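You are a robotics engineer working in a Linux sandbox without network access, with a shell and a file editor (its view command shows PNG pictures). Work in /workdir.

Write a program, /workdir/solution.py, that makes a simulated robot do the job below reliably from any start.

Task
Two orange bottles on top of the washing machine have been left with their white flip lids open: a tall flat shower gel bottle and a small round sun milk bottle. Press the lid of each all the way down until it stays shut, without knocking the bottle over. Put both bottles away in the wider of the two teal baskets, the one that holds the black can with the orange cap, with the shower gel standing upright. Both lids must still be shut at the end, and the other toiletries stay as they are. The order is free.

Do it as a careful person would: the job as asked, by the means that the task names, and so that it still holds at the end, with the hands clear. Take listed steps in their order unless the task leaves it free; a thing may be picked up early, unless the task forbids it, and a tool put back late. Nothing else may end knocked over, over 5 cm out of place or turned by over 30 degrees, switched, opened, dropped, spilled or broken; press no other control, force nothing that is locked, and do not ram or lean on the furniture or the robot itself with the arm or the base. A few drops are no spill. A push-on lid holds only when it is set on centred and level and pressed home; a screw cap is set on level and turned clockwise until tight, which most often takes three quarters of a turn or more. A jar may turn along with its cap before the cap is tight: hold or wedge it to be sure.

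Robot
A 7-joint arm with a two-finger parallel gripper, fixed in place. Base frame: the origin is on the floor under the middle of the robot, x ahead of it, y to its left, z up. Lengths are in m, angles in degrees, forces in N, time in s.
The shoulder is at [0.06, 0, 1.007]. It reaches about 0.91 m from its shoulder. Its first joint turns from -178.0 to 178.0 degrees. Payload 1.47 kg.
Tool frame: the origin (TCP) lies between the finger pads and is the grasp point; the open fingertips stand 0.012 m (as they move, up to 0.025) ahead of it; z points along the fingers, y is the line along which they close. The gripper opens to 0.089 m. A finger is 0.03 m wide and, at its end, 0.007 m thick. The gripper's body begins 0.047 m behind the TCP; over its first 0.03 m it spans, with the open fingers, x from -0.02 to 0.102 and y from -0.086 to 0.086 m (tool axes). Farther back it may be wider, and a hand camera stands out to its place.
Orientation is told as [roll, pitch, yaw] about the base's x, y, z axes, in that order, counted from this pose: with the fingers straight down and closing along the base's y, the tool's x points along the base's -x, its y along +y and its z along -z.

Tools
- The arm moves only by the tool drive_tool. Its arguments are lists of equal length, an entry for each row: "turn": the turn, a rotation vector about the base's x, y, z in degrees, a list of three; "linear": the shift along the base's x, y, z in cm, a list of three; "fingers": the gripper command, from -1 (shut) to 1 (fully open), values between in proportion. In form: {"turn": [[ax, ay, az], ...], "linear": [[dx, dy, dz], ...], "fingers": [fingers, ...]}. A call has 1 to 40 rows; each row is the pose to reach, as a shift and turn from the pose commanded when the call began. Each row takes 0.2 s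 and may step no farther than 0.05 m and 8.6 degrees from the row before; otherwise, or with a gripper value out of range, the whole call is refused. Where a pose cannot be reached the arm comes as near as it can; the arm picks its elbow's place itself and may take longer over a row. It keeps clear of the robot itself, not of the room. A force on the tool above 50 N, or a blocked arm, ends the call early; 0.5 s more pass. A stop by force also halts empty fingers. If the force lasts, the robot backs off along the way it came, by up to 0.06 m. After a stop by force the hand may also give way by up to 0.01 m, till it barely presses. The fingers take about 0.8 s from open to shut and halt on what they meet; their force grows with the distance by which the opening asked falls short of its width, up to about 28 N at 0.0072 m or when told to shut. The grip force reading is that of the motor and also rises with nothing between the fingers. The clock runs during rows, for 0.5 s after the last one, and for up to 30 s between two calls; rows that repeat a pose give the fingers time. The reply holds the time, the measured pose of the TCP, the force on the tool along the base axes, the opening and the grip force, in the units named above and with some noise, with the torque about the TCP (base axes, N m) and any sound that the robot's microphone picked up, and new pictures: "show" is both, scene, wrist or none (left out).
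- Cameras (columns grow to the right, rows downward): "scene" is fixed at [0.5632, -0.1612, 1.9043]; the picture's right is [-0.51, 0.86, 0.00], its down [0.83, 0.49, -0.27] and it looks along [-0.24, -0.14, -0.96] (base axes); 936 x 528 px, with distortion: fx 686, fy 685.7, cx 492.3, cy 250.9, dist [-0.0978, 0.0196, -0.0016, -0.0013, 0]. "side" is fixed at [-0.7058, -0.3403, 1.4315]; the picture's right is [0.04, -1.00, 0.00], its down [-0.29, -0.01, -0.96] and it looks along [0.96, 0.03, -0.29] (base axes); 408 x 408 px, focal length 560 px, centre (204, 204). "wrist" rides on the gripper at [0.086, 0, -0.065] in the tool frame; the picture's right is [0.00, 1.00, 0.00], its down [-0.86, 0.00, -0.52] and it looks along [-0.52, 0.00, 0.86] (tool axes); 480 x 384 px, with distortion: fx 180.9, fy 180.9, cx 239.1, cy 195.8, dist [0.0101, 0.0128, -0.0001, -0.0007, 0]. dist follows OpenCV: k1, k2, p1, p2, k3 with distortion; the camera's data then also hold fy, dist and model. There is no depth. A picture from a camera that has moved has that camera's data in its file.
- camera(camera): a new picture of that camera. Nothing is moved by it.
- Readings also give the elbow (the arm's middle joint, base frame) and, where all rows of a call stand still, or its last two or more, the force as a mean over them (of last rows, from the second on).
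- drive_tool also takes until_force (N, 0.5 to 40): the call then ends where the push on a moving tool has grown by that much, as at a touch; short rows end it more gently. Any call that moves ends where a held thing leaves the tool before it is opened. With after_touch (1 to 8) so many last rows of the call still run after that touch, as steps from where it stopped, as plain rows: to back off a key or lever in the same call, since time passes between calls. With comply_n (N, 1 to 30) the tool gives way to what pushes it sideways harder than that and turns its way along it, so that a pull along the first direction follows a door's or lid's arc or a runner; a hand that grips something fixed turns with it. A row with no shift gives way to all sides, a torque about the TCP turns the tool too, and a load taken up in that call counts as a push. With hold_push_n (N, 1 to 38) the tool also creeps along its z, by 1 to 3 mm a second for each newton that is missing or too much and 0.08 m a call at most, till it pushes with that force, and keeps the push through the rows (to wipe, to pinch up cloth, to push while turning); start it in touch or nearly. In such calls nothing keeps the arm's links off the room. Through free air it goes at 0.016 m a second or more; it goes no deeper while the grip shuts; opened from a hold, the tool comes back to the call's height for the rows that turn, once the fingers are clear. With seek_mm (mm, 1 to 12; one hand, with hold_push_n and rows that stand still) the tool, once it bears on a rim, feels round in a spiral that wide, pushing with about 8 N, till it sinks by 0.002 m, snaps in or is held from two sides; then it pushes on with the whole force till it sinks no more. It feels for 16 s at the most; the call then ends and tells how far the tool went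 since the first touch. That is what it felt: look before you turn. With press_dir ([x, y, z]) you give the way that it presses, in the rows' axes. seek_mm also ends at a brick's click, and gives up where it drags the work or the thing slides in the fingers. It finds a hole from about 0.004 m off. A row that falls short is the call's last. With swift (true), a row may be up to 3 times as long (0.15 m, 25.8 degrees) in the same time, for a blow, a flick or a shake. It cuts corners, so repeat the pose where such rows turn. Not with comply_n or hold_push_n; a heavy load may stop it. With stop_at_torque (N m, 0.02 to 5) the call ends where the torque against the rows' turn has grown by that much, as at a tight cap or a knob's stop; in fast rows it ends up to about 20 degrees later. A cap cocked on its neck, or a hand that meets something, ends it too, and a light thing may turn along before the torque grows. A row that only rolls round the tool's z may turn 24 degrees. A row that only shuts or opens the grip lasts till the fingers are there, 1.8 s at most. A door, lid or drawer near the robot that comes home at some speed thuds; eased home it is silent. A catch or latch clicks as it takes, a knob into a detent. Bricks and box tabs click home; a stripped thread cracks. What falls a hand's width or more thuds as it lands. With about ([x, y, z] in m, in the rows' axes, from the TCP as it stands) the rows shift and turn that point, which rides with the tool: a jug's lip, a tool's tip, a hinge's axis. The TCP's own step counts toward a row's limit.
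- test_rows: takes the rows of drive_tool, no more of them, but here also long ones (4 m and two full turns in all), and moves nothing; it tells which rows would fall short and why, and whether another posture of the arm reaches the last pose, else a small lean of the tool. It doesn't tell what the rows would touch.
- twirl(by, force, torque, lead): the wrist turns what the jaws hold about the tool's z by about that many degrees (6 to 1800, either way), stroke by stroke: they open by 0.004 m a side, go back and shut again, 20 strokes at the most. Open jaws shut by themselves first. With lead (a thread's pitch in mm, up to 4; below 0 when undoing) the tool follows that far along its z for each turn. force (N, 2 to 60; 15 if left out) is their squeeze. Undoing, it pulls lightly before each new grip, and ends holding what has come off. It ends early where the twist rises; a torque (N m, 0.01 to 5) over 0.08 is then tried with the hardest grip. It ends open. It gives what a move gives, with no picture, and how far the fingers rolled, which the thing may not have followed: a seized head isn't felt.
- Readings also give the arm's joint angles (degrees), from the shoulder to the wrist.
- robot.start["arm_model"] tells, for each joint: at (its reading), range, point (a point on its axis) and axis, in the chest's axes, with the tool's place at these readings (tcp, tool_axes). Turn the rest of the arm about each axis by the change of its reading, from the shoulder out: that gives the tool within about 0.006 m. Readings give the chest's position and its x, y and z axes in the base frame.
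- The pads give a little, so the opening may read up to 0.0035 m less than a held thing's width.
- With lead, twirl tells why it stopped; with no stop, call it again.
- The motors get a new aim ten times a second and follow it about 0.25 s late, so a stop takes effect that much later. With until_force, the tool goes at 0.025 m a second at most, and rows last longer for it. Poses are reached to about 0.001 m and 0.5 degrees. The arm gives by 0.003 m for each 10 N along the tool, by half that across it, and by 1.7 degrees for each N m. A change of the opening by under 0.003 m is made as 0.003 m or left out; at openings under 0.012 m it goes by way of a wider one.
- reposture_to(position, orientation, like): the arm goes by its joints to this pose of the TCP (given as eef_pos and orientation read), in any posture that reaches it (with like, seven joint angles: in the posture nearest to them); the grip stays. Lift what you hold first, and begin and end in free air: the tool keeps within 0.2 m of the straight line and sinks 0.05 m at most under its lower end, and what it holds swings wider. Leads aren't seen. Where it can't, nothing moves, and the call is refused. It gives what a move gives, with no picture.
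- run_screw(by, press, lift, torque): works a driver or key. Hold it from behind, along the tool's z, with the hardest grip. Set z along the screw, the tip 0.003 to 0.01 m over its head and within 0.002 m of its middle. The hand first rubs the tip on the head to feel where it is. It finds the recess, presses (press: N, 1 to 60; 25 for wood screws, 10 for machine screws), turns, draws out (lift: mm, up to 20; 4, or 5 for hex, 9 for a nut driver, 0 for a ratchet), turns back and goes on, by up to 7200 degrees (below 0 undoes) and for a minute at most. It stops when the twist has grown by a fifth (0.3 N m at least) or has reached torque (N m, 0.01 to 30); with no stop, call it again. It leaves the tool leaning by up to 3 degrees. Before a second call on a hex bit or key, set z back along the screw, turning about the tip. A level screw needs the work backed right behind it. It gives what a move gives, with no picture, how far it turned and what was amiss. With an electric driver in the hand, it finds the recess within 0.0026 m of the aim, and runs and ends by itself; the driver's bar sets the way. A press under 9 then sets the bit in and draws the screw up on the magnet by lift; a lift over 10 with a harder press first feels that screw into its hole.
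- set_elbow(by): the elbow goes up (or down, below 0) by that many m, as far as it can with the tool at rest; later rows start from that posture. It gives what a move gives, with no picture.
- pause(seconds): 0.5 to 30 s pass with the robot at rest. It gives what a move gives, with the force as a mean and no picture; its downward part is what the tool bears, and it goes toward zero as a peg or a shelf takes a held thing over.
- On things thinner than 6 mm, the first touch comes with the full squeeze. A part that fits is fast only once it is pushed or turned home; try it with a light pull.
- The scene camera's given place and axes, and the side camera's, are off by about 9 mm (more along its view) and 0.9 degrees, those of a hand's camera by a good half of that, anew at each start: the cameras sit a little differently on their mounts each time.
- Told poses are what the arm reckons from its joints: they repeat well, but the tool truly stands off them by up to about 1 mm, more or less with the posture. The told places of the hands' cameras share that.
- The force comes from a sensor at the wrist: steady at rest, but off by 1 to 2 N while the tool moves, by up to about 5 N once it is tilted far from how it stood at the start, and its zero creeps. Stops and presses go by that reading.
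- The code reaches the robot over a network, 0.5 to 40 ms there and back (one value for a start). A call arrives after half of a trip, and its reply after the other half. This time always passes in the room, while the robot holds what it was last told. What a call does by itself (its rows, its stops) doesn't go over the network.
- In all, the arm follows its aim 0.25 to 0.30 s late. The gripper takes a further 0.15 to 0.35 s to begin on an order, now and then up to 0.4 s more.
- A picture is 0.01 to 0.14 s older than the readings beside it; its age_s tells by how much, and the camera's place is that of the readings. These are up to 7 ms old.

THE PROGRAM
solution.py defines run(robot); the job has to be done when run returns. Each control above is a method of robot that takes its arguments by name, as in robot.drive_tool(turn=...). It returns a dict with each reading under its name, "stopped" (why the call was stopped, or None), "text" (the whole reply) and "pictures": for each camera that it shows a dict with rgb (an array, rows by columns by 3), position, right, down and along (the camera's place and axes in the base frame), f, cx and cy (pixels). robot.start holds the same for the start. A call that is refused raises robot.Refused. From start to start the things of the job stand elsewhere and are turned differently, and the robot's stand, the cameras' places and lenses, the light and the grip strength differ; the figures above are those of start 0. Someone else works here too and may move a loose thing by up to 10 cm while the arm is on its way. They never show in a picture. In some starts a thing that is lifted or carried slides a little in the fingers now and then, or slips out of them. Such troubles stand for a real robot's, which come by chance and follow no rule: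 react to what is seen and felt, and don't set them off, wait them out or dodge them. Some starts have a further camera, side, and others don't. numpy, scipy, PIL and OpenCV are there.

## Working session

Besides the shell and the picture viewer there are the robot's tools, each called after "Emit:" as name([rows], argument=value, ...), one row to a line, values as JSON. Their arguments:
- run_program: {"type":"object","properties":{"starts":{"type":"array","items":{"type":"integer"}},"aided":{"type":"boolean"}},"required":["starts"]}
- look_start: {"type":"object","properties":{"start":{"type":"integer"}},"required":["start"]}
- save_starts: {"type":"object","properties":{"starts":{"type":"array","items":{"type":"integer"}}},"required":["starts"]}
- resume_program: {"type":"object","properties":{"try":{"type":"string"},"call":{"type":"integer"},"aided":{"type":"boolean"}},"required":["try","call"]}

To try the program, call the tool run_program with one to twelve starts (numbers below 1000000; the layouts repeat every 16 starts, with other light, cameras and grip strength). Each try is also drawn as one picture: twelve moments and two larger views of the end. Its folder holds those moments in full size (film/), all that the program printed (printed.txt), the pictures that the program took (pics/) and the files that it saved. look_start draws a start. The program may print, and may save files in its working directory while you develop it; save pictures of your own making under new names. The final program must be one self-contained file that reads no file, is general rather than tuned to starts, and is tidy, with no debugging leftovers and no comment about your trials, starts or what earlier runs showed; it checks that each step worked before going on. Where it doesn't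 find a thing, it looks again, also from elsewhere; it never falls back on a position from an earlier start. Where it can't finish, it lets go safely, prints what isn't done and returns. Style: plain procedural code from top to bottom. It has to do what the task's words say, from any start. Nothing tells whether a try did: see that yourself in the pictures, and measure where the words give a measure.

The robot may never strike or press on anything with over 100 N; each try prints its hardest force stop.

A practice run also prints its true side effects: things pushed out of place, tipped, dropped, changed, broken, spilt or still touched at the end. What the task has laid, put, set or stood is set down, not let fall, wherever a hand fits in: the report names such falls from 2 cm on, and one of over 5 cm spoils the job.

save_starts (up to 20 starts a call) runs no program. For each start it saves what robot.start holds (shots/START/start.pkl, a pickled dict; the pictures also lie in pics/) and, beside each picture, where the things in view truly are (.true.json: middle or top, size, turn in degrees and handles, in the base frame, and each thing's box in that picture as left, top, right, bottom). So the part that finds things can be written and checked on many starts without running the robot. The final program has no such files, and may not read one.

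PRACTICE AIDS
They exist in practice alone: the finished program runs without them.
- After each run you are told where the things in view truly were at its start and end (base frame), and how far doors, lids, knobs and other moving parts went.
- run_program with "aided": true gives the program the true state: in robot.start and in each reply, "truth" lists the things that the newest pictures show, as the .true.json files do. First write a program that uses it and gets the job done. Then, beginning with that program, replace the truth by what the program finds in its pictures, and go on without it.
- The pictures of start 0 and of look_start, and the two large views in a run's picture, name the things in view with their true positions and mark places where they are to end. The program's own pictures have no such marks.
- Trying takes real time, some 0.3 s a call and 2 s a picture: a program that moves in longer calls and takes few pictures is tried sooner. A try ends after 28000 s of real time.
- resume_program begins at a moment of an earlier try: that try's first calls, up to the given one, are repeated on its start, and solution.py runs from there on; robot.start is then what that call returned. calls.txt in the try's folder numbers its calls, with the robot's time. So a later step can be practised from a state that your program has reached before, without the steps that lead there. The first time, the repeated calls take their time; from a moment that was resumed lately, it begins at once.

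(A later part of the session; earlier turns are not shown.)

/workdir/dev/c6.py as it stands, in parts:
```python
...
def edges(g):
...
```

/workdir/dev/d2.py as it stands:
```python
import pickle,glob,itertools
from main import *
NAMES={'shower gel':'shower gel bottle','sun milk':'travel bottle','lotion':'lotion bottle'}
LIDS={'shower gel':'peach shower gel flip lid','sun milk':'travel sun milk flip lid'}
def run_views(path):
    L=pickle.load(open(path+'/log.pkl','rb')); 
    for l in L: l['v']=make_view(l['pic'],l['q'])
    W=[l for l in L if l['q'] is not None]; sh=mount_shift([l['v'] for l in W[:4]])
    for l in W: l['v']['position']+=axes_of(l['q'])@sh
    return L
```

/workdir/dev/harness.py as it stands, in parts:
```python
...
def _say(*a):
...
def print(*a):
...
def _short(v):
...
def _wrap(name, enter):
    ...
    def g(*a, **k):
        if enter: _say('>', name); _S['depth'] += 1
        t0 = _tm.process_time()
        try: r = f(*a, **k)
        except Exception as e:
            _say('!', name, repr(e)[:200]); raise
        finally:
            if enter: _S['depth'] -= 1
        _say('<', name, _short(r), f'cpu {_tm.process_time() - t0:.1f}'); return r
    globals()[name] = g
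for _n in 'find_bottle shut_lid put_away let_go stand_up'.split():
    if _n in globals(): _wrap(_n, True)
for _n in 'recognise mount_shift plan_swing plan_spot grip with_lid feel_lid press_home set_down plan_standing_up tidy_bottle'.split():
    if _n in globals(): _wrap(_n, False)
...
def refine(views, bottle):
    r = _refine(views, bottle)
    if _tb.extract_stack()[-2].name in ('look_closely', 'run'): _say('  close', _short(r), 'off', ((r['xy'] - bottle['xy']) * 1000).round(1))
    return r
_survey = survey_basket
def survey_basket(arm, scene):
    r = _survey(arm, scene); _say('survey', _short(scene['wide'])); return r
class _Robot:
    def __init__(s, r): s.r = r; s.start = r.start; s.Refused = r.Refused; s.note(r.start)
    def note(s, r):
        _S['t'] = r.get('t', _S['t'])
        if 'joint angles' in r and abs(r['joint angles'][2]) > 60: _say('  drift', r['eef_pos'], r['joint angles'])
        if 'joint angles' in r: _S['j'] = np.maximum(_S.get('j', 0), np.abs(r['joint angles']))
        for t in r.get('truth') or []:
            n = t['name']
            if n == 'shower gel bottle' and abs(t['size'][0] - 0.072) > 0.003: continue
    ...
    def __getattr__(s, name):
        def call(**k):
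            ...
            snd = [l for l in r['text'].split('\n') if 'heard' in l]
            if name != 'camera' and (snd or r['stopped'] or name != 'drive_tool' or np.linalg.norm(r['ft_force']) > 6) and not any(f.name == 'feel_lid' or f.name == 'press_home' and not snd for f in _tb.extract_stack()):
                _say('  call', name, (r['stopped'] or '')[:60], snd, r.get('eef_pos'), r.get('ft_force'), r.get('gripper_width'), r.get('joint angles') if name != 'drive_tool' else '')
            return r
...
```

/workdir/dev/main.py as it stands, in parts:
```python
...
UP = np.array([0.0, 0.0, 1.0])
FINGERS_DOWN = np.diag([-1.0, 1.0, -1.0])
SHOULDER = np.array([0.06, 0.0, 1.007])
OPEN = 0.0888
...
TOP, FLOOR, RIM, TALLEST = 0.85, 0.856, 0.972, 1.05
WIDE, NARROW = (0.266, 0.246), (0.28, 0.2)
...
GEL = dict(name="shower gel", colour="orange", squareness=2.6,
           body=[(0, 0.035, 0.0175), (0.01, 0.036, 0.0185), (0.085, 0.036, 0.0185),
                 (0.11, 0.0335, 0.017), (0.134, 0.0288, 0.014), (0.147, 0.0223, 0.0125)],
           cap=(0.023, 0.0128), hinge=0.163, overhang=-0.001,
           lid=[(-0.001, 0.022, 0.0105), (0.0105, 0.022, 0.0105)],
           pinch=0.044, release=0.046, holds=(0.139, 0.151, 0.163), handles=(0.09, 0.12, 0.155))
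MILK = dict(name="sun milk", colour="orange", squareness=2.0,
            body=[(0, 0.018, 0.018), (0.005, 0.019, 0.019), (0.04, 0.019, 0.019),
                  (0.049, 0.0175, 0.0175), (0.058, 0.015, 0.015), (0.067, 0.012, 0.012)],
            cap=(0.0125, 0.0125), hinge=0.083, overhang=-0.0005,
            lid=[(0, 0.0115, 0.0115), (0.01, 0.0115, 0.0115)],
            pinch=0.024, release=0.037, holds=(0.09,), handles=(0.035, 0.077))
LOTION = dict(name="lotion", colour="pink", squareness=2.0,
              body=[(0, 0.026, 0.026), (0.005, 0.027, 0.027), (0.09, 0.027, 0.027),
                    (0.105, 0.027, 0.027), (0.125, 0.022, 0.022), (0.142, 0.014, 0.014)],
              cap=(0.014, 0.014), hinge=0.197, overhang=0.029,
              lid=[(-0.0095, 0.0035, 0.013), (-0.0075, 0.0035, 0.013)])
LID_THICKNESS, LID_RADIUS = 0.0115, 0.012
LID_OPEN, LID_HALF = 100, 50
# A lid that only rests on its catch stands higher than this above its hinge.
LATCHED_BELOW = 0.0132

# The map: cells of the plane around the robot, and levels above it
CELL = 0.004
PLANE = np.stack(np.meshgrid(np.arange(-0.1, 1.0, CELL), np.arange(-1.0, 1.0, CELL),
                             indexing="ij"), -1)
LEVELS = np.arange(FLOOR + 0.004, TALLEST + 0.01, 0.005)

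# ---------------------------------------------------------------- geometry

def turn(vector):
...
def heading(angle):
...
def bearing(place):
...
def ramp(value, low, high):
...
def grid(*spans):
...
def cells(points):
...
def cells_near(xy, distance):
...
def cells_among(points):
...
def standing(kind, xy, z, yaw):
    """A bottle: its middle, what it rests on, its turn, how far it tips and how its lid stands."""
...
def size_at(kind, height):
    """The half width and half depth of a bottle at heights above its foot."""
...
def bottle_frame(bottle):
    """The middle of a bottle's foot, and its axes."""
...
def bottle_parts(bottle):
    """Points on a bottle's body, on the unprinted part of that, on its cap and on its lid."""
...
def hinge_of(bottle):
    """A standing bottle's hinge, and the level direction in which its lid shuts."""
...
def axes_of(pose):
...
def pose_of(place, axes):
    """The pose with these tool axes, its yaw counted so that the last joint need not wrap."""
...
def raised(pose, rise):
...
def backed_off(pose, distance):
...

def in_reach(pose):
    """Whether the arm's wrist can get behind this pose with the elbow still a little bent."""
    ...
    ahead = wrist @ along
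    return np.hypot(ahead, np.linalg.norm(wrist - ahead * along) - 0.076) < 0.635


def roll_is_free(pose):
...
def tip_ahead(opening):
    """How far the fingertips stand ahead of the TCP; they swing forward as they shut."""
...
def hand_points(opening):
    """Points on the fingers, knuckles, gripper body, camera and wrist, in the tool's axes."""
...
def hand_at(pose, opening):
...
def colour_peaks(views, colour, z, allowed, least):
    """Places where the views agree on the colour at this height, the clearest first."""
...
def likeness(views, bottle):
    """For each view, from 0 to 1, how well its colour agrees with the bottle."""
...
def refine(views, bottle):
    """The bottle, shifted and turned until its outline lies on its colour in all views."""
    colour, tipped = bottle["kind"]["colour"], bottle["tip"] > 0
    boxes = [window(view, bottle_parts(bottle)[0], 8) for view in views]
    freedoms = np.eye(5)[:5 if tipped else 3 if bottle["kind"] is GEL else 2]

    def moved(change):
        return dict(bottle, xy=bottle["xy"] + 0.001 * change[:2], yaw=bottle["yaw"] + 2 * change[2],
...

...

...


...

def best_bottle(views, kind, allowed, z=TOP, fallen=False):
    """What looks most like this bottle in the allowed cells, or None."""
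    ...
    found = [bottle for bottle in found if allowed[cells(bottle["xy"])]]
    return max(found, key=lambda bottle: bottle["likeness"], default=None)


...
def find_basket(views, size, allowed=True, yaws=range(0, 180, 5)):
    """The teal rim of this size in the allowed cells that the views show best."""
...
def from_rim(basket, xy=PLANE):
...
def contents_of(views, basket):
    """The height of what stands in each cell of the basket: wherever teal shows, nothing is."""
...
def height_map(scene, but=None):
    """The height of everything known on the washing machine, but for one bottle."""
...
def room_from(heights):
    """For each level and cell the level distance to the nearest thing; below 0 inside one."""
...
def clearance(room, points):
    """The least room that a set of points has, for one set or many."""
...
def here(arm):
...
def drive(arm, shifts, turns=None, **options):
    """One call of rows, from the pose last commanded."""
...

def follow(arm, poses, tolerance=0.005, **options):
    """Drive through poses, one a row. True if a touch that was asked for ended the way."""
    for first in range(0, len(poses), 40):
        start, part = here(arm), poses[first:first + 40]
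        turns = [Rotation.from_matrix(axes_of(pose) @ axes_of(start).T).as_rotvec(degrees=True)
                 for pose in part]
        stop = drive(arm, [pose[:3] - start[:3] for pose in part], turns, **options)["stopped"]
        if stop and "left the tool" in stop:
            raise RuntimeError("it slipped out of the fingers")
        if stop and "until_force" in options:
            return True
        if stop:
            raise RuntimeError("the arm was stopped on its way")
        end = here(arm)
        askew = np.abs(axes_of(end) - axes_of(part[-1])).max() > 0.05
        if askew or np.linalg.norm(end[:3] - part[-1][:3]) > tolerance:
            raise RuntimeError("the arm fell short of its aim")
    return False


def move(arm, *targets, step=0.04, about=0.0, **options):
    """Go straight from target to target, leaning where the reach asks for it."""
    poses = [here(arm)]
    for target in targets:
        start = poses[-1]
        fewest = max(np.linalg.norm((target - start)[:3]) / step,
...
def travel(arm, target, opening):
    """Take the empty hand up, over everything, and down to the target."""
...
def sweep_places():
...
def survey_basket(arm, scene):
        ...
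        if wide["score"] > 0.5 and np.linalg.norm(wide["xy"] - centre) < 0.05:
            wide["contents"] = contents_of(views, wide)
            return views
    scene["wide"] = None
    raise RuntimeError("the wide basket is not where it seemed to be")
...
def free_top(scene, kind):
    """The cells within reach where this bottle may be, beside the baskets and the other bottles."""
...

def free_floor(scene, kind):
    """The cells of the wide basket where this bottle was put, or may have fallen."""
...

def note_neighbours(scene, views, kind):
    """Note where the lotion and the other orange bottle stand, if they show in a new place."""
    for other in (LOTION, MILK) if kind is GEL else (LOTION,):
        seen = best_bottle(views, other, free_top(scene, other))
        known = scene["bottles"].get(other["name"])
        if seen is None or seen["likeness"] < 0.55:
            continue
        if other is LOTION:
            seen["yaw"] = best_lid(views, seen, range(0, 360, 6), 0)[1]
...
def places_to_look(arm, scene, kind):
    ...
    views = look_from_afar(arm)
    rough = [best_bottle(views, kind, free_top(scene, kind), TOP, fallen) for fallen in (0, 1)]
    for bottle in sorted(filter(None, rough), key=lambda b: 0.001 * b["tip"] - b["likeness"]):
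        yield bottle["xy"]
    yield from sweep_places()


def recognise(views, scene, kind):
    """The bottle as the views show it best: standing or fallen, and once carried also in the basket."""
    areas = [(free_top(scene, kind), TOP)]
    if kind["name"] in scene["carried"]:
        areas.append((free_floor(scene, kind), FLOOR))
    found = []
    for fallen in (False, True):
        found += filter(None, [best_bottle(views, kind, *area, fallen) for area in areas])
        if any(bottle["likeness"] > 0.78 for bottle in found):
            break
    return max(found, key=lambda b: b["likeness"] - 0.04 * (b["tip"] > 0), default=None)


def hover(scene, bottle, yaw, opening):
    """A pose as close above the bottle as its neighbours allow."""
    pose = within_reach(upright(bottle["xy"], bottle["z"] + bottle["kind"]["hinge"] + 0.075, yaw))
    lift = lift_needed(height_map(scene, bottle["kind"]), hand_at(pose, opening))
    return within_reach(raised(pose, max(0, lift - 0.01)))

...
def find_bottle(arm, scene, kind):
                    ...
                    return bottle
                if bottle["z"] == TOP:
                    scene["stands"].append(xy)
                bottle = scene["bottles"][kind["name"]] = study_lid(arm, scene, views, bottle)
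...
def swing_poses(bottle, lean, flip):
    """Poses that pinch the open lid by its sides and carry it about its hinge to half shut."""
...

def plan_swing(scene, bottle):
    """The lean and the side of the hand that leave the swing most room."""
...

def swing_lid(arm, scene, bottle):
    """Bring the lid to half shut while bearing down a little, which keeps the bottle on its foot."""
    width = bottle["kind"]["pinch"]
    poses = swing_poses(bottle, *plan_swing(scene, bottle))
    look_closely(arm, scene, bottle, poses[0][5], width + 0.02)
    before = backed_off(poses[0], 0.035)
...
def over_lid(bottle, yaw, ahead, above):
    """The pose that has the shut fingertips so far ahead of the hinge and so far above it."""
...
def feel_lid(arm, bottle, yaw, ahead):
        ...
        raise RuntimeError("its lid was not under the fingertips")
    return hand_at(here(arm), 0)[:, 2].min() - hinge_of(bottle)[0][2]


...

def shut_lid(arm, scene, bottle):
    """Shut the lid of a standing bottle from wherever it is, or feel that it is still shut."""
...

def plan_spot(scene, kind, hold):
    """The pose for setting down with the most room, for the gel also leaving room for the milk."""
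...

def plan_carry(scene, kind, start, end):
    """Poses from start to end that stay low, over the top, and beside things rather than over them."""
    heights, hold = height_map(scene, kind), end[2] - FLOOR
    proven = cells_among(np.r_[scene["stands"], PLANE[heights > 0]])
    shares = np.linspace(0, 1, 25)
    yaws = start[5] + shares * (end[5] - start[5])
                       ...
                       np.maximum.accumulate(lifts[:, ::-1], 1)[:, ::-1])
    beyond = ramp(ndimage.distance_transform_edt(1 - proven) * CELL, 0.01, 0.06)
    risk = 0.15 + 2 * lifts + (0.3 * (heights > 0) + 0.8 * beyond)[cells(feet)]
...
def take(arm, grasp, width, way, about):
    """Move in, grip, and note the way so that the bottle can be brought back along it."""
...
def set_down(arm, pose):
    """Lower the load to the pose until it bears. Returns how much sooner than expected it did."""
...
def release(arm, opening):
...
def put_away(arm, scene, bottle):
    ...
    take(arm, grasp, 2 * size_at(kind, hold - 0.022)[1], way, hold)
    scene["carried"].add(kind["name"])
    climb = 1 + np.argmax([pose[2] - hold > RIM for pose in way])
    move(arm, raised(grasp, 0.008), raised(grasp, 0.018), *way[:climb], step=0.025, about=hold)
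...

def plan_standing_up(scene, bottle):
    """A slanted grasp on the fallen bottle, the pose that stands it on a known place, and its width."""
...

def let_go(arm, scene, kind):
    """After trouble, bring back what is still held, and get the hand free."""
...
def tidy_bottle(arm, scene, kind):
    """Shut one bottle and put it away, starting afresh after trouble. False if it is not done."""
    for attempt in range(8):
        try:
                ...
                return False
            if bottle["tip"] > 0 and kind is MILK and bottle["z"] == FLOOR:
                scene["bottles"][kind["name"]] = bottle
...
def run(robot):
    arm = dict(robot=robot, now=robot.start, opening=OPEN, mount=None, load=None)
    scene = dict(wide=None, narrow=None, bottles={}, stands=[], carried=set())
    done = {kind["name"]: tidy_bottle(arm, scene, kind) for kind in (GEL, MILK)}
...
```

View /tmp/o.png

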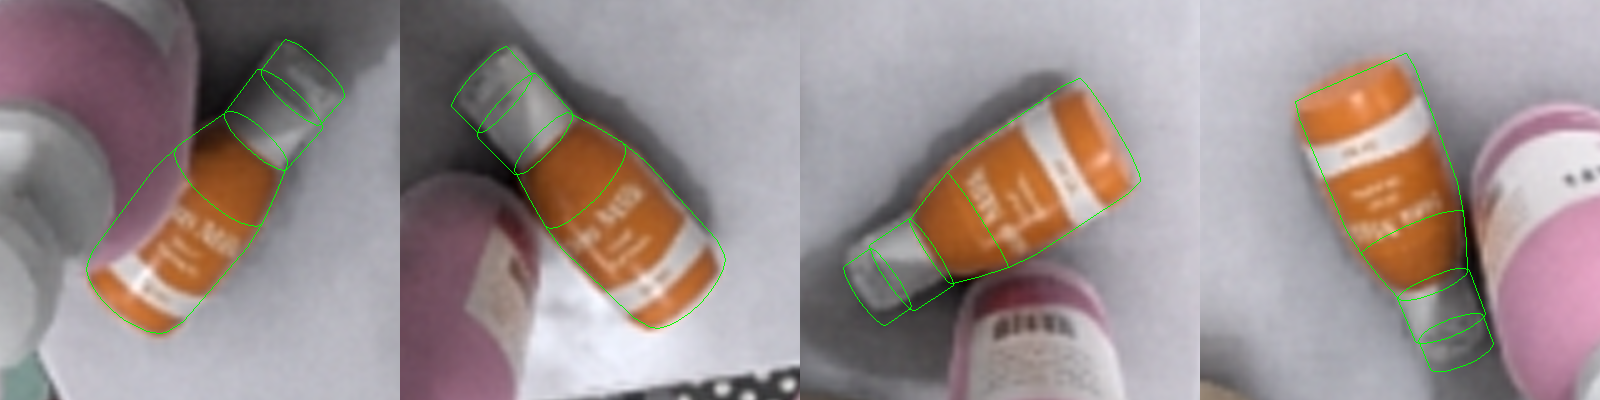

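```bash
cd /workdir/dev; python - <<'EOF'
s=open('main.py').read()
def between(a,b,new):
    global s
    i=s.index(a); j=s.index(b,i); s=s[:i]+new+s[j:]
def rep(a,b):
    global s
    assert s.count(a)==1,(s.count(a),a); s=s.replace(a,b)

rep('handles=(0.09, 0.12, 0.155))','handles=(0.05, 0.09, 0.12, 0.155))')
rep('handles=(0.035, 0.077))','handles=(0.014, 0.035, 0.075))')
rep('''LID_OPEN, LID_HALF = 100, 50
''','''LID_OPEN, LID_HALF = 100, 50
# How far a bottle may be found tipped, in degrees
STANDING, LYING, LEANING = (0,), (90,), (25, 45, 65, 85, 110)
''')
rep('''    colour, tipped = bottle["kind"]["colour"], bottle["tip"] > 0
''','''    colour, turnable = bottle["kind"]["colour"], bottle["kind"] is GEL or bottle["tip"] > 0
''')
rep('''[:5 if tipped else 3 if bottle["kind"] is GEL else 2]''','''[:2 + turnable if bottle["tip"] in STANDING + LYING else 5]''')
between('def best_bottle','# ------','''def best_bottle(views, kind, allowed, z=TOP, tips=STANDING):
    """What looks most like this bottle in the allowed cells, or None."""
    turns = grid(range(0, 360, 20), tips)
    if tips is STANDING:
        turns = grid(range(0, 180, 30) if kind is GEL else [0], tips)
    middle = z + kind["hinge"] * (0.55 if tips is STANDING else 0.2)
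    found = []
    for xy in colour_peaks(views, kind["colour"], middle, allowed, 0.05)[:4]:
        options = [dict(standing(kind, xy, z, yaw), tip=tip) for yaw, tip in turns]
        bottle = max(options, key=lambda option: likeness(views, option).mean())
        found.append(refine(views, refine(views, bottle)))
    found = [bottle for bottle in found if allowed[cells(bottle["xy"])]]
    return max(found, key=lambda bottle: bottle["likeness"], default=None)


''')
between('def follow','def move','''def follow(arm, poses, tolerance=0.005, **options):
    """Drive through poses, one a row. True if a touch that was asked for ended the way."""
    retries = 4
    while poses:
        start, part = here(arm), poses[:40]
        turns = [Rotation.from_matrix(axes_of(pose) @ axes_of(start).T).as_rotvec(degrees=True)
                 for pose in part]
        stop = drive(arm, [pose[:3] - start[:3] for pose in part], turns, **options)["stopped"]
        if stop and "left the tool" in stop:
            raise RuntimeError("it slipped out of the fingers")
        if stop and "until_force" in options:
            return True
        if stop:
            raise RuntimeError("the arm was stopped on its way")
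        end = here(arm)
        misses = [max(np.linalg.norm(end[:3] - pose[:3]),
                      0.1 * np.abs(axes_of(end) - axes_of(pose)).max()) for pose in part]
        arrived = misses[-1] < tolerance
        if not arrived and (retries == 0 or np.linalg.norm(arm["now"]["ft_force"]) > 8):
            raise RuntimeError("the arm fell short of its aim")
        poses, retries = poses[len(part) if arrived else np.argmin(misses):], retries - (not arrived)
    return False


''')
rep('''            wide["contents"] = contents_of(views, wide)
            return views
''','''            wide.update(contents=contents_of(views, wide), views=views)
            return
''')
between('def free_floor','def note_neighbours','')
rep('''    rough = [best_bottle(views, kind, free_top(scene, kind), TOP, fallen) for fallen in (0, 1)]
''','''    rough = [best_bottle(views, kind, free_top(scene, kind), TOP, tips)
             for tips in (STANDING, LYING)]
''')
rep('''        yield bottle["xy"]
    yield from sweep_places()''','''        yield bottle["xy"]
    if kind["name"] in scene["before"]:
        yield from scene["wide"]["xy"] + grid([-0.05, 0.05], [0.05, -0.05])
    yield from sweep_places()''')
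between('def recognise','def hover','''def recognise(views, scene, kind):
    """The bottle as the views show it best. In the basket only what was not there before counts."""
    top, inside = free_top(scene, kind), from_rim(scene["wide"]) < 0
    before, found = scene["before"].get(kind["name"]), []
    searches = [(top, TOP, STANDING), (inside, FLOOR, STANDING), (top, TOP, LYING),
                (top, TOP, LEANING)] + [(inside, FLOOR + up, LEANING) for up in (0, 0.05, 0.1)]
    for allowed, z, tips in searches:
        if allowed is inside and before is None:
            continue
        for bottle in bottles_like(views, kind, allowed, z, tips):
            if allowed is top or likeness(before, bottle).mean() < 0.6 * bottle["likeness"]:
                found.append((bottle["likeness"] - 0.02 * len(tips), len(found), bottle))
        if found and max(found)[0] > 0.76:
            break
    return max(found)[2] if found else None


''')
rep('''def best_bottle(views, kind, allowed, z=TOP, tips=STANDING):
    """What looks most like this bottle in the allowed cells, or None."""''','''def bottles_like(views, kind, allowed, z=TOP, tips=STANDING):
    """What looks like this bottle in the allowed cells, the likeliest first."""''')
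rep('''    return max(found, key=lambda bottle: bottle["likeness"], default=None)
''','''    return sorted(found, key=lambda bottle: -bottle["likeness"])
''')
rep('''        seen = best_bottle(views, other, free_top(scene, other))
        known = scene["bottles"].get(other["name"])
        if seen is None or seen["likeness"] < 0.55:
            continue
''','''        found = bottles_like(views, other, free_top(scene, other))
        if not found or found[0]["likeness"] < 0.55:
            continue
        seen, known = found[0], scene["bottles"].get(other["name"])
''')
rep('''    rough = [best_bottle(views, kind, free_top(scene, kind), TOP, tips)
             for tips in (STANDING, LYING)]
    for bottle in sorted(filter(None, rough), key=lambda b: 0.001 * b["tip"] - b["likeness"]):''','''    rough = [bottle for tips in (STANDING, LYING)
             for bottle in bottles_like(views, kind, free_top(scene, kind), TOP, tips)[:1]]
    for bottle in sorted(rough, key=lambda b: 0.001 * b["tip"] - b["likeness"]):''')
between('def plan_swing','def swing_lid','''def swings_for(room, bottle):
    """Rows of (merit, lean, side) for the swings that are in reach and leave the hand room."""
    outward, rated = heading(bearing(bottle["xy"])), []
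    for lean, flip in grid(range(-70, 35, 5), [0, 180]):
        poses = swing_poses(bottle, lean, flip)[::7]
        poses += [backed_off(poses[0], 0.035), backed_off(poses[-1], 0.035)]
        if all(in_reach(pose) and roll_is_free(pose) for pose in poses):
            free = min(clearance(room, hand_at(pose, bottle["kind"]["pinch"] + 0.02))
                       for pose in poses)
            # Pointing far outward, the tool comes in line with the forearm, which slows the arm.
            in_line = ramp(max(axes_of(pose)[:, 2] @ outward for pose in poses), 0.4, 1)
            if free > 0.003:
                rated.append((min(free, 0.025) - 0.0003 * abs(lean + 25) - 0.02 * in_line,
                              lean, flip))
    return rated


''')
rep('''    poses = swing_poses(bottle, *plan_swing(scene, bottle))
''','''    swings = swings_for(room_from(height_map(scene, bottle["kind"])), bottle)
    poses = swing_poses(bottle, *max(swings)[1:])
''')
rep('''    return hand_at(here(arm), 0)[:, 2].min() - hinge_of(bottle)[0][2]
''','''    return backed_off(here(arm), -tip_ahead(0))[2] - hinge_of(bottle)[0][2]
''')
rep('''def shut_lid(arm, scene, bottle):''','''def lid_is_at_hand(scene, bottle):
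    """Whether the lid can be swung, and pressed with the hand upright, as the bottle stands."""
    if bottle["latched"]:
        return True
    if not in_reach(over_lid(bottle, 0, 0.016, LID_THICKNESS)):
        return False
    room = room_from(height_map(scene, bottle["kind"]))
    return bottle["lid"] != LID_OPEN or bool(swings_for(room, bottle))


def shut_lid(arm, scene, bottle):''')
rep('''def plan_carry(scene, kind, start, end):''','''def known_top(scene, heights):
    """The cells that are surely over the washing machine: those among the things seen on it."""
    return cells_among(np.r_[scene["stands"], PLANE[heights > 0]]) > 0


def plan_carry(scene, kind, start, end):''')
rep('''    proven = cells_among(np.r_[scene["stands"], PLANE[heights > 0]])
''','')
rep("ndimage.distance_transform_edt(1 - proven) * CELL","ndimage.distance_transform_edt(~known_top(scene, heights)) * CELL")
rep('''    scene["carried"].add(kind["name"])
''','''    scene["before"][kind["name"]] = scene["wide"]["views"]
''')
rep('stands=[], carried=set())','stands=[], before={})')
between('def plan_standing_up','def let_go','''def open_place(scene, heights):
    """The place on the washing machine, in easy reach, that is farthest from things and edges."""
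    inward = ndimage.distance_transform_edt(known_top(scene, heights)) * CELL
    merit = np.minimum(room_from(heights)[0], 0.07 + inward) + 0.01 * inward
    return PLANE.reshape(-1, 2)[(merit * (inward > 0) * cells_near(SHOULDER[:2], 0.6)).argmax()]


def holds_on(bottle):
    """Holds across the hinge that keep the bottle off the palm: (TCP, tool axes, width, merit)."""
    kind = bottle["kind"]
    points, holds = np.concatenate(bottle_parts(dict(bottle, xy=np.zeros(2), z=0, yaw=0, tip=0))), []
    for handle, slant, flip in grid(kind["handles"], range(0, 151, 15), [90, 270]):
        width = 2 * size_at(kind, handle)[0]
        axes = turn([slant, 0, 0]) @ turn(flip * UP) @ FINGERS_DOWN
        tcp = handle * UP + (0.007 - tip_ahead(width)) * axes[:, 2]
        if ((points - tcp) @ axes[:, 2]).min() > -0.044:
            off_middle = abs(handle / kind["hinge"] - 0.45) * np.sin(np.radians(slant))
            holds.append((tcp, axes, width, -0.01 * off_middle - 5e-5 * abs(slant - 45)))
    return holds


def room_to_hold(room, bottle, holds):
    """For each hold the pose of the tool, and the room that the hand has on its way there."""
    (foot, axes), poses, gaps = bottle_frame(bottle), [], []
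    for tcp, hand, width, _ in holds:
        pose = pose_of(foot + axes @ tcp, axes @ hand)
        points = np.concatenate([hand_at(backed_off(pose, back), opening) for back in (0, 0.04)
                                 for opening in (width, min(width + 0.016, OPEN))])
        in_range = roll_is_free(pose) and in_reach(raised(pose, -0.08 * (bottle["tip"] == 0)))
        fits = in_range and points[:, 2].min() > TOP + 0.001 and (axes @ hand)[2, 2] < -0.2
        poses.append(pose)
        gaps.append(min(clearance(room, points), 0.012) if fits else -1)
    return poses, np.array(gaps)


def plan_rearranging(scene, bottle):
    """A grasp, its width, and an end pose that stands the bottle in the open, or lays it there."""
    heights, holds = height_map(scene, bottle["kind"]), holds_on(bottle)
    room, xy = room_from(heights), open_place(scene, heights)
    grasps, gaps_now = room_to_hold(room, bottle, holds)
    rated, standing_holds = [], np.zeros(len(holds), bool)
    for tip, yaw in grid(STANDING + LYING, range(0, 360, 30)):
        target = dict(bottle, xy=xy, z=TOP, yaw=yaw, tip=tip)
        ends, gaps = room_to_hold(room, target, holds)
        merits = np.minimum(gaps, gaps_now) + [hold[3] for hold in holds]
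        if tip == 0:
            standing_holds |= gaps > 0.004
            merits += 1
        elif not (standing_holds & (gaps > 0.004)).any() or bottle["tip"] == 0:
            continue
        if bottle["tip"] == 0:
            merits += max(swings_for(room, target), default=[-1])[0]
        if clearance(room, np.concatenate(bottle_parts(target))) > 0.006:
            rated += [(merit - 1e-5 * np.abs(end - grasp)[3:].sum(), grasp, hold[2], end, target)
                      for merit, gap, hold, grasp, end
                      in zip(merits, np.minimum(gaps, gaps_now), holds, grasps, ends) if gap > 0]
    if not rated:
        raise RuntimeError("it is where the hand cannot take it")
    return max(rated, key=lambda option: option[0])[1:]


def lowest_way(scene, bottle, grasp, width, end):
    """Poses from the grasp to the end, lifted just enough for the hand and the bottle to pass."""
    held = (np.concatenate(bottle_parts(bottle)) - grasp[:3]) @ axes_of(grasp)
    way = np.linspace(grasp, end, 20)
    points = np.array([np.r_[held, hand_points(width)] @ axes_of(pose).T + pose[:3] for pose in way])
    lifts = np.maximum(TOP + 0.01 - points[..., 2].min(1), 0.008)
    room = room_from(height_map(scene, bottle["kind"]))
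    wanted = np.minimum(clearance(room, points[0]) + 0.002 * np.arange(-1, 19), 0.005)
    while (clearance(room, points + lifts[:, None, None] * UP) < wanted).any():
        lifts += 0.01
    return [raised(pose, lift) for pose, lift in zip(way, lifts)]


def rearrange(arm, scene, bottle):
    """Take a bottle that has fallen or stands awkwardly, and set it down in the open."""
    grasp, width, end, target = plan_rearranging(scene, bottle)
    way, opening = lowest_way(scene, bottle, grasp, width, end), min(width + 0.016, OPEN)
    travel(arm, backed_off(grasp, 0.04), opening)
    take(arm, grasp, width, way, 0.0)
    move(arm, *way, step=0.025, tolerance=0.01)
    if set_down(arm, end) > 0.03:
        raise RuntimeError("it did not come down as planned")
    scene["bottles"][bottle["kind"]["name"]].update(xy=target["xy"], z=TOP, yaw=target["yaw"])
    release(arm, opening)


''')
between('''            if bottle["tip"] > 0 and kind is MILK''','''            if bottle["z"] == TOP:
                bottle = put_away''','''            if bottle["tip"] > 0 or not lid_is_at_hand(scene, bottle):
                rearrange(arm, scene, bottle)
                continue
''')
open('main.py','w').write(s)
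EOF
cat > c32.py <<'EOF'
from d2 import *; import main as m, time
def scene_from(L,t):
    l=[l for l in L if l['t']<=t][-1]; T=l['truth']; c=np.array(T['big teal basket']['top'][:2])
    wide=dict(xy=c,yaw=4,size=WIDE,contents=None); S=[l['v'] for l in L if 'survey_basket' in l['by']][-6:]
    wide.update(contents=contents_of(S,wide),views=S)
    sc=dict(wide=wide,narrow=dict(xy=c+[0.075,-0.3],yaw=NY,size=NARROW,contents=None),bottles={},stands=[],before={})
    sc['bottles']['lotion']=standing(LOTION,T['lotion bottle']['centre'][:2],TOP,-110)
    for k in (GEL,MILK): sc['stands'].append(np.array([l for l in L if NAMES[k['name']] in l['truth']][0]['truth'][NAMES[k['name']]]['centre'][:2]))
    sc['stands'].append(sc['bottles']['lotion']['xy'])
    return sc,T
if __name__=='__main__':
  for p,b in (('011_start15',dict(standing(MILK,[0.3743,-0.3655],TOP,302),tip=90)),('011_start5',dict(standing(MILK,[0.377,-0.519],TOP,144),lid=100)),('011_start5',dict(standing(MILK,[0.411,-0.604],TOP,36),lid=100))):
    L=run_views('../runs/'+p); w=find_basket([L[0]['v']],WIDE); n=find_basket([L[0]['v']],NARROW,from_rim(w)>0.07); NY=n['yaw']; print(w['xy'],n['xy'],NY)
    sc,T=scene_from(L,1000); t0=time.time(); print('at hand',lid_is_at_hand(sc,b))
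    g,w,e,tg=plan_rearranging(sc,b); way=lowest_way(sc,b,g,w,e)
    print(g.round(3),w,e.round(3),tg['xy'],tg['yaw'],tg['tip'],[round(q[2],3) for q in way[::4]],time.time()-t0)
    if tg['tip']:
        g,w,e,t2=plan_rearranging(sc,tg); way=lowest_way(sc,tg,g,w,e); print(' then',g.round(3),w,e.round(3),t2['xy'],t2['yaw'],t2['tip'],[round(q[2],3) for q in way[::4]])
EOF
python c32.py
```

```text
[ 0.51714451 -0.15250082] [ 0.5867691  -0.45678589] 5
at hand TrueTraceback (most recent call last):
  File "/workdir/dev/c32.py", line 15, in <module>
    g,w,e,tg=plan_rearranging(sc,b); way=lowest_way(sc,b,g,w,e)
             ~~~~~~~~~~~~~~~~^^^^^^
  File "/workdir/dev/main.py", line 1139, in plan_rearranging
    raise RuntimeError("it is where the hand cannot take it")
RuntimeError: it is where the hand cannot take it
```

```bash
cd /workdir/dev; cat > c33.py <<'EOF'
from c32 import *; import c32
c32.NY=5
L=run_views('../runs/011_start15'); sc,T=scene_from(L,1000)
b=dict(standing(MILK,[0.3743,-0.3655],TOP,302),tip=90)
H=height_map(sc,MILK); room=room_from(H); holds=holds_on(b); P,G=room_to_hold(room,b,holds)
print(open_place(sc,H))
for h,p,g in zip(holds,P,G):
    pts=np.concatenate([hand_at(backed_off(p,bk),o) for bk in (0,.04) for o in (h[2],h[2]+.016)])
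    cl=room[((np.searchsorted(LEVELS, pts[..., 2] - 0.006) - 1).clip(0),*cells(pts))]
    if h[0][2]<0.06: print(h[0].round(3),p[3:].round(),round(g,4),roll_is_free(p),in_reach(p),pts[:,2].min().round(3),cl.min().round(3),pts[cl.argmin()].round(3))
EOF
python c33.py
```

```text
[ 0.344 -0.432]
[ 0.    -0.015  0.023] [-16.  25.  32.] -0.0284 True True 0.855 -0.028 [ 0.36  -0.319  0.938]
[ 0.    -0.015  0.023] [-16.  25. 212.] -0.0284 True True 0.855 -0.028 [ 0.36  -0.319  0.938]
[ 0.    -0.016  0.018] [-8. 13. 32.] -0.026 True True 0.858 -0.026 [ 0.36  -0.313  0.924]
[ 0.    -0.016  0.018] [ -8.  13. 212.] -0.026 True True 0.858 -0.026 [ 0.36  -0.313  0.924]
[ 0.    -0.017  0.014] [ 0. -0. 32.] -0.026 True True 0.862 -0.026 [ 0.355 -0.316  0.956]
[ 0.    -0.017  0.014] [  0.  -0. 212.] -0.026 True True 0.862 -0.026 [ 0.355 -0.316  0.956]
[ 0.    -0.016  0.01 ] [  8. -13.  32.] -0.006 True True 0.858 -0.006 [ 0.335 -0.329  0.963]
[ 0.    -0.016  0.01 ] [  8. -13. 212.] -0.006 True True 0.858 -0.006 [ 0.335 -0.329  0.963]
[ 0.    -0.015  0.005] [ 16. -25.  32.] -0.006 True True 0.855 -0.006 [ 0.346 -0.343  0.872]
[ 0.    -0.015  0.005] [ 16. -25. 212.] -0.006 True True 0.855 -0.006 [ 0.346 -0.343  0.872]
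[ 0.    -0.012  0.002] [ 24. -38.  32.] -1.0 True True 0.846 0.002 [ 0.35  -0.35   0.875]
[ 0.    -0.012  0.002] [ 24. -38. 212.] 0.002 True True 0.853 0.002 [ 0.35  -0.35   0.875]
[ 0.    -0.009 -0.001] [ 32. -51.  32.] -1.0 True True 0.812 0.002 [ 0.343 -0.345  0.88 ]
[ 0.    -0.009 -0.001] [ 32. -51. 212.] 0.002 True True 0.853 0.002 [ 0.343 -0.345  0.88 ]
[0.    0.    0.052] [-48.  76.  32.] -1.0 True True 0.813 -0.028 [ 0.556 -0.193  0.819]
[0.    0.    0.052] [-48.  76. 212.] -1.0 True True 0.759 -0.028 [ 0.556 -0.193  0.919]
[ 0.    -0.004  0.051] [-40.  64.  32.] -1.0 True True 0.839 -0.028 [ 0.555 -0.194  0.936]
[ 0.    -0.004  0.051] [-40.  64. 212.] -1.0 True True 0.783 -0.028 [ 0.555 -0.194  0.936]
[ 0.    -0.009  0.05 ] [-32.  51.  32.] -0.0244 True True 0.853 -0.024 [ 0.37  -0.321  0.902]
[ 0.    -0.009  0.05 ] [-32.  51. 212.] -1.0 True True 0.812 -0.024 [ 0.37  -0.321  0.902]
[ 0.    -0.012  0.047] [-24.  38.  32.] -0.0284 True True 0.853 -0.028 [ 0.36  -0.319  0.905]
[ 0.    -0.012  0.047] [-24.  38. 212.] -1.0 True True 0.846 -0.028 [ 0.36  -0.319  0.905]
[ 0.    -0.015  0.044] [-16.  25.  32.] -0.03 True True 0.855 -0.03 [ 0.358 -0.314  0.931]
[ 0.    -0.015  0.044] [-16.  25. 212.] -0.03 True True 0.855 -0.03 [ 0.358 -0.314  0.931]
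[ 0.    -0.016  0.039] [-8. 13. 32.] -0.0284 True True 0.858 -0.028 [ 0.361 -0.318  0.945]
[ 0.    -0.016  0.039] [ -8.  13. 212.] -0.0284 True True 0.858 -0.028 [ 0.361 -0.318  0.945]
[ 0.    -0.017  0.035] [ 0. -0. 32.] -0.0244 True True 0.862 -0.024 [ 0.365 -0.31   0.933]
[ 0.    -0.017  0.035] [  0.  -0. 212.] -0.0244 True True 0.862 -0.024 [ 0.365 -0.31   0.933]
[ 0.    -0.016  0.031] [  8. -13.  32.] -0.022 True True 0.858 -0.022 [ 0.352 -0.318  0.963]
[ 0.    -0.016  0.031] [  8. -13. 212.] -0.022 True True 0.858 -0.022 [ 0.352 -0.318  0.963]
[ 0.    -0.015  0.026] [ 16. -25.  32.] -0.022 True True 0.855 -0.022 [ 0.356 -0.329  0.881]
[ 0.    -0.015  0.026] [ 16. -25. 212.] -0.022 True True 0.855 -0.022 [ 0.356 -0.329  0.881]
[ 0.    -0.012  0.023] [ 24. -38.  32.] -1.0 True True 0.846 -0.016 [ 0.363 -0.333  0.876]
[ 0.    -0.012  0.023] [ 24. -38. 212.] -0.0164 True True 0.853 -0.016 [ 0.363 -0.333  0.876]
[ 0.    -0.009  0.02 ] [ 32. -51.  32.] -1.0 True True 0.812 -0.018 [ 0.361 -0.334  0.88 ]
[ 0.    -0.009  0.02 ] [ 32. -51. 212.] -0.018 True True 0.853 -0.018 [ 0.361 -0.334  0.88 ]
```

```bash
cd /workdir/dev; cat > c33.py <<'EOF'
from c32 import *; import c32
c32.NY=5
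L=run_views('../runs/011_start15'); sc,T=scene_from(L,1000)
b=dict(standing(MILK,[0.3743,-0.3655],TOP,302),tip=90)
H=height_map(sc,MILK); room=room_from(H); holds=holds_on(b); xy=open_place(sc,H)
ch=lambda G:''.join('x' if g==-1 else '-' if g<=0 else '%x'%int(g*1000) for g in G)
print('      ',ch(room_to_hold(room,b,holds)[1]))
for tip,yaw in grid((0,90),range(0,360,30)):
    t=dict(b,xy=xy,yaw=yaw,tip=tip); print('%2d %3d'%(tip,yaw),ch(room_to_hold(room,t,holds)[1]),clearance(room,np.concatenate(bottle_parts(t))).round(3))
cv2.imwrite('/tmp/o.png',cv2.resize((np.clip((H-0.8)/0.3,0,1)*255).astype(np.uint8)[70:230,70:270][::-1,::-1],None,fx=3,fy=3,interpolation=0))
EOF
python c33.py
```

```text
       ----------x2x2xxxx-x-x----------x-x-xxxx-x-x----------
 0   0 xxxxxxxxxxxxxx9-6-6666xxxxxxxxxxxxxxc-c99999xxxxxxxxxx 0.065
 0  30 xxxxxxxxxxxxxxcx6x-xxxxxxxxxxxxxxxxxcxcx-xxxxxxxxxxxxx 0.065
 0  60 xxxxxxxxxxxxxx-c------xxxxxxxxxxxxxx-c-9--xxxxxxxxxxxx 0.065
 0  90 xxxxxxxxxxxxxx-9------x-xxxxxxxxxxxx-c-9------xxxxxxxx 0.065
 0 120 xxxxxxxxxxxxxx-c------x-x-xxxxxxxxxx-c-9------x-xxxxxx 0.065
 0 150 xxxxxxxxxxxxxx-9------x-x-xxxxxxxxxx9c-c------x-xxxxxx 0.065
 0 180 xxxxxxxxxxxxxx-9------x-x-xxxxxxxxxx-c-9------x-xxxxxx 0.065
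 0 210 xxxxxxxxxxxxxxxcx2x-x-x-x-xxxxxxxxxxxcx9x-x-x-x-xxxxxx 0.065
 0 240 xxxxxxxxxxxxxxc-222222x6xaxxxxxxxxxxc-99666699xcxxxxxx 0.065
 0 270 xxxxxxxxxxxxxx9-c9ccccxcxcxxxxxxxxxxc-c9ccccccxcxxxxxx 0.065
 0 300 xxxxxxxxxxxxxxc-ccccccxcxcxxxxxxxxxxc-ccccccccxcxxxxxx 0.065
 0 330 xxxxxxxxxxxxxx9-c3ccccxcxcxxxxxxxxxxc9ccccccccxcxxxxxx 0.065
90   0 --6-626666xxxxxxxx-x-x--2-6-6666xxxxxxxx-x-x------c-9- 0.034
90  30 -xcx6x-x-xxxxxxxxx-x-x-x2xcx2x-xxxxxxxxx-x-x-x-x-xcx2x 0.039
90  60 22-c-----xxxxxxxxx3x2x22-2-c----xxxxxxxxcxcxcc6666-9-- 0.04
90  90 aa-9------x-xxxxxxcxcxcc-a-9----x-x-xxxxcxcxcccc6c-c-- 0.043
90 120 cc-c-6----x-x-xxxxcxcxcc9c-c----x-x-xxxxcxcxcccccc-c-- 0.044
90 150 6c-6-2----x-x-xxxxcxcxcc2c-6----x-x-xxxxcxcxcccc9c-c-- 0.042
90 180 26-9-2----x-x-xxxxxx6x66-6-c----x-x-xxxxxxxx999999-9-- 0.046
90 210 x-xcx6x-x-x-x-xxxxxxxxx-x6xcx-x-x-x-xxxxxxxxx-x-x2xcx- 0.044
90 240 --9-222233xcxcxxxxxx-x----9-2222x2x9xxxxxxxxx-x---c-99 0.031
90 270 --9-c2ccccxcxcxxxx-x-x--6-9-c3ccxcxcxxxxxx-x------c-c9 0.032
90 300 --c-ccccccxcxcxxxx-x-x----c3ccccxcxcxxxx-x-x----2-c-cc 0.044
90 330 --9-c6ccccxcxcxxxx-x-x--3-c-caccxcxcxxxx-x-x----2-9-c6 0.034
```

```bash
cd /workdir/dev; cat > ed.py <<'EOF'
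class E:
    def __init__(s,f='main.py'): s.f=f; s.s=open(f).read()
    def between(s,a,b,new):
        i=s.s.index(a); j=s.s.index(b,i); s.s=s.s[:i]+new+s.s[j:]
    def rep(s,a,b):
        assert s.s.count(a)==1,(s.s.count(a),a); s.s=s.s.replace(a,b)
    def save(s): compile(s.s,s.f,'exec'); open(s.f,'w').write(s.s)
EOF
python - <<'EOF'
from ed import E
e=E()
e.rep('def in_reach(pose):','def in_reach(pose, spare=0.0):')
e.rep('- 0.076) < 0.635','- 0.076) < 0.635 + spare')
e.rep('in_reach(raised(pose, -0.08 * (bottle["tip"] == 0)))','in_reach(pose, spare=0.02)')
e.rep('''        elif not (standing_holds & (gaps > 0.004)).any() or bottle["tip"] == 0:
            continue
        if bottle["tip"] == 0:
            merits += max(swings_for(room, target), default=[-1])[0]
''','''        elif (standing_holds & (gaps > 0.004)).any():
            merits += 0.5
        if bottle["tip"] == 0:
            merits += max(swings_for(room, target), default=[-0.1])[0] if tip == 0 else -1
''')
e.rep('''    for attempt in range(8):''','''    for attempt in range(12):''')
e.save()
h=E('harness.py')
h.rep("put_away let_go stand_up'","put_away let_go rearrange'")
h.rep("plan_standing_up tidy_bottle","plan_rearranging tidy_bottle")
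h.rep("            snd = [","            if 'short' in r['text'] and _S.setdefault('ns', 0) < 3: _S['ns'] += 1; _say('  SHORT', [l for l in r['text'].split('\\n') if 'short' in l], r['joint angles'])\n            snd = [")
h.rep("        if 'joint angles' in r and abs(r['joint angles'][2]) > 60: _say('  drift', r['eef_pos'], r['joint angles'])\n","")
h.rep("(snd or r['stopped'] or name != 'drive_tool' or np.linalg.norm(r['ft_force']) > 6)","(snd or r['stopped'] and 'changed by' not in r['stopped'] or np.linalg.norm(r['ft_force']) > 10)")
h.rep("r.get('gripper_width'), r.get('joint angles') if name != 'drive_tool' else '')","r.get('gripper_width'))")
h.rep("plan_spot grip with_lid","plan_spot")
h.rep("mount_shift plan_swing ","")
h.rep("""    _say('<', name, _short(r), f'cpu {_tm.process_time() - t0:.1f}'); return r""","""    _say('<', name, _short(r), f'cpu {_tm.process_time() - t0:.0f}' * (_tm.process_time() - t0 > 6)); return r""")
h.rep("""        if enter: _say('>', name); _S['depth'] += 1""","""        if enter: _S['depth'] += 1""")
h.rep("""            _say('!', name, repr(e)[:200]); raise""","""            if not isinstance(e, RuntimeError): _say('!', name, repr(e)[:200])
            raise""")
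h.rep("""_survey = survey_basket
def survey_basket(arm, scene):
    r = _survey(arm, scene); _say('survey', _short(scene['wide'])); return r
""","""_take = take
def take(arm, grasp, width, way, about):
    _take(arm, grasp, width, way, about); _say('took', round(width, 4), arm['now']['gripper_width'])
    if _tb.extract_stack()[-2].name == 'put_away': _S['carry'] = way
""")
h.rep("    if _tb.extract_stack()[-2].name in ('look_closely', 'run'): _say","    if _tb.extract_stack()[-2].name in ('look_closely', 'run') and (r['likeness'] < 0.8 or np.linalg.norm(r['xy'] - bottle['xy']) > 0.004): _say")
h.save()
EOF
python c32.py; cat main.py harness.py > ../solution.py
```

```text
[ 0.51714451 -0.15250082] [ 0.5867691  -0.45678589] 5
at hand True
[  0.341  -0.386   0.881  23.846 -38.162 212.   ] 0.038 [  0.31   -0.452   0.881  22.5   -38.971 210.   ] [ 0.344 -0.432] 300 90 [np.float64(0.891), np.float64(0.891), np.float64(0.891), np.float64(0.891), np.float64(0.891)] 2.987374782562256
 then [  0.338  -0.435   0.886   0.     -0.    210.   ] 0.038 [  0.341  -0.426   0.886   0.     -0.    120.   ] [ 0.344 -0.432] 210 90 [np.float64(0.996), np.float64(0.996), np.float64(0.996), np.float64(0.996), np.float64(0.996)]
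[ 0.5607     -0.21282789] [ 0.62753901 -0.5146111 ] 5
at hand False
[  0.377  -0.519   0.943   0.     -0.    234.   ] 0.0245 [  0.364  -0.496   0.943   0.     -0.    210.   ] [ 0.364 -0.496] 120 0 [np.float64(0.953), np.float64(0.953), np.float64(0.953), np.float64(0.953), np.float64(0.953)] 4.598146915435791
[ 0.5607     -0.21282789] [ 0.62753901 -0.5146111 ] 5
at hand False
[  0.411  -0.604   0.943   0.     -0.    126.   ] 0.0245 [  0.364  -0.496   0.943   0.     -0.    210.   ] [ 0.364 -0.496] 120 0 [np.float64(1.003), np.float64(1.003), np.float64(1.003), np.float64(1.003), np.float64(1.003)] 4.888469934463501
```

```bash
cd /workdir/dev; python - <<'EOF'
from ed import E
e=E()
e.between('def plan_rearranging','def rearrange','''def lowest_way(room, bottle, grasp, end, width):
    """Poses from the grasp to the end, lifted just enough for the hand and the bottle to pass."""
    held = (np.concatenate(bottle_parts(bottle)) - grasp[:3]) @ axes_of(grasp)
    held, way = np.r_[held, hand_points(width)], np.linspace(grasp, end, 20)
    points = np.array([held @ axes_of(pose).T + pose[:3] for pose in way])
    wanted = np.minimum(clearance(room, points[0]) + 0.002 * np.arange(-1, 19), 0.004)
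    lifts = np.maximum(TOP + 0.01 - points[..., 2].min(1), 0.008)
    while (clearance(room, points + lifts[:, None, None] * UP) < wanted).any():
        lifts += 0.01
    return [raised(pose, lift) for pose, lift in zip(way, lifts)]


def plan_rearranging(scene, bottle):
    """A grasp, end pose, width and way that stand the bottle in the open, or else lay it there."""
    heights, holds = height_map(scene, bottle["kind"]), holds_on(bottle)
    room, xy = room_from(heights), open_place(scene, heights)
    grasps, gaps_now = room_to_hold(room, bottle, holds)
    options, standing_holds = [], np.zeros(len(holds), bool)
    for tip, yaw in grid(STANDING + LYING * (bottle["tip"] > 0), range(0, 360, 30)):
        target = dict(bottle, xy=xy, z=TOP, yaw=yaw, tip=tip)
        ends, gaps = room_to_hold(room, target, holds)
        standing_holds |= (gaps > 0.004) & (tip == 0)
        # Best is standing, and next best is lying so that it can be stood up from there.
        merit = 1 if tip == 0 else 0.5 * (standing_holds & (gaps > 0.004)).any()
        if bottle["tip"] == 0:
            merit += max(swings_for(room, target), default=[-0.1])[0]
        if clearance(room, np.concatenate(bottle_parts(target))) > 0.006:
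            options += [(merit + gap + hold[3] - 2e-5 * np.abs(end - grasp)[3:].sum(),
                         grasp, end, hold[2]) for gap, hold, grasp, end
                        in zip(np.minimum(gaps, gaps_now), holds, grasps, ends) if gap > 0]
    if not options:
        raise RuntimeError("it is where the hand cannot take it")
    options = sorted(options, key=lambda option: -option[0])[:40]
    options = [(*option, lowest_way(room, bottle, *option[1:])) for option in options]
    return max(options, key=lambda option: option[0] - 0.2 * option[4][0][2] + 0.2 * option[1][2])[1:]


''')
e.rep('''    grasp, width, end, target = plan_rearranging(scene, bottle)
    way, opening = lowest_way(scene, bottle, grasp, width, end), min(width + 0.016, OPEN)
''','''    grasp, end, width, way = plan_rearranging(scene, bottle)
    opening = min(width + 0.016, OPEN)
''')
e.rep('''    scene["bottles"][bottle["kind"]["name"]].update(xy=target["xy"], z=TOP, yaw=target["yaw"])
''','''    scene["bottles"][bottle["kind"]["name"]].update(
        xy=end[:2], z=TOP, yaw=bottle["yaw"] + end[5] - grasp[5])
''')
e.save()
c=E('c32.py')
c.s=c.s[:c.s.index("    g,w,e,tg=")]+'''    for bb in [b]+[dict(b,xy=np.array([0.344,-0.432]),yaw=y) for y in (300,210,120,30) if b['tip']]:
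        g,e,w,way=plan_rearranging(sc,bb); print(g.round(3),w,e.round(3),[float(round(q[2],3)) for q in way[::4]],round(time.time()-t0))
'''
c.save()
EOF
python c32.py; cat main.py harness.py > ../solution.py
```

```text
[ 0.51714451 -0.15250082] [ 0.5867691  -0.45678589] 5
at hand True
[  0.341  -0.386   0.881  23.846 -38.162 212.   ] 0.038 [  0.31   -0.452   0.881  22.5   -38.971 210.   ] [0.891, 0.891, 0.891, 0.891, 0.891] 3
[  0.32   -0.446   0.886   0.     -0.    210.   ] 0.038 [  0.33   -0.408   0.886   0.     -0.    120.   ] [0.926, 0.926, 0.926, 0.926, 0.926] 6
[  0.343  -0.43    0.885  12.99    7.5   120.   ] 0.038 [  0.33   -0.424   0.889 -37.5   -64.952 150.   ] [0.895, 0.904, 0.911, 0.912, 0.907] 9
[  0.339  -0.435   0.881  22.5   -38.971 210.   ] 0.038 [  0.334  -0.438   0.897  22.5   -38.971  30.   ] [0.891, 0.897, 0.902, 0.909, 0.911] 12
[  0.345  -0.434   0.885 -12.99   -7.5   120.   ] 0.038 [  0.346  -0.431   0.885   7.5   -12.99  210.   ] [0.975, 0.977, 0.978, 0.978, 0.977] 15
[ 0.5607     -0.21282789] [ 0.62753901 -0.5146111 ] 5
at hand False
[  0.377  -0.519   0.943   0.     -0.    234.   ] 0.0245 [  0.364  -0.496   0.943   0.     -0.    210.   ] [0.953, 0.953, 0.953, 0.953, 0.953] 3
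[ 0.5607     -0.21282789] [ 0.62753901 -0.5146111 ] 5
at hand False
[  0.411  -0.604   0.943   0.     -0.    126.   ] 0.0245 [  0.364  -0.496   0.943   0.     -0.    150.   ] [0.953, 0.953, 0.953, 0.953, 0.953] 3
```

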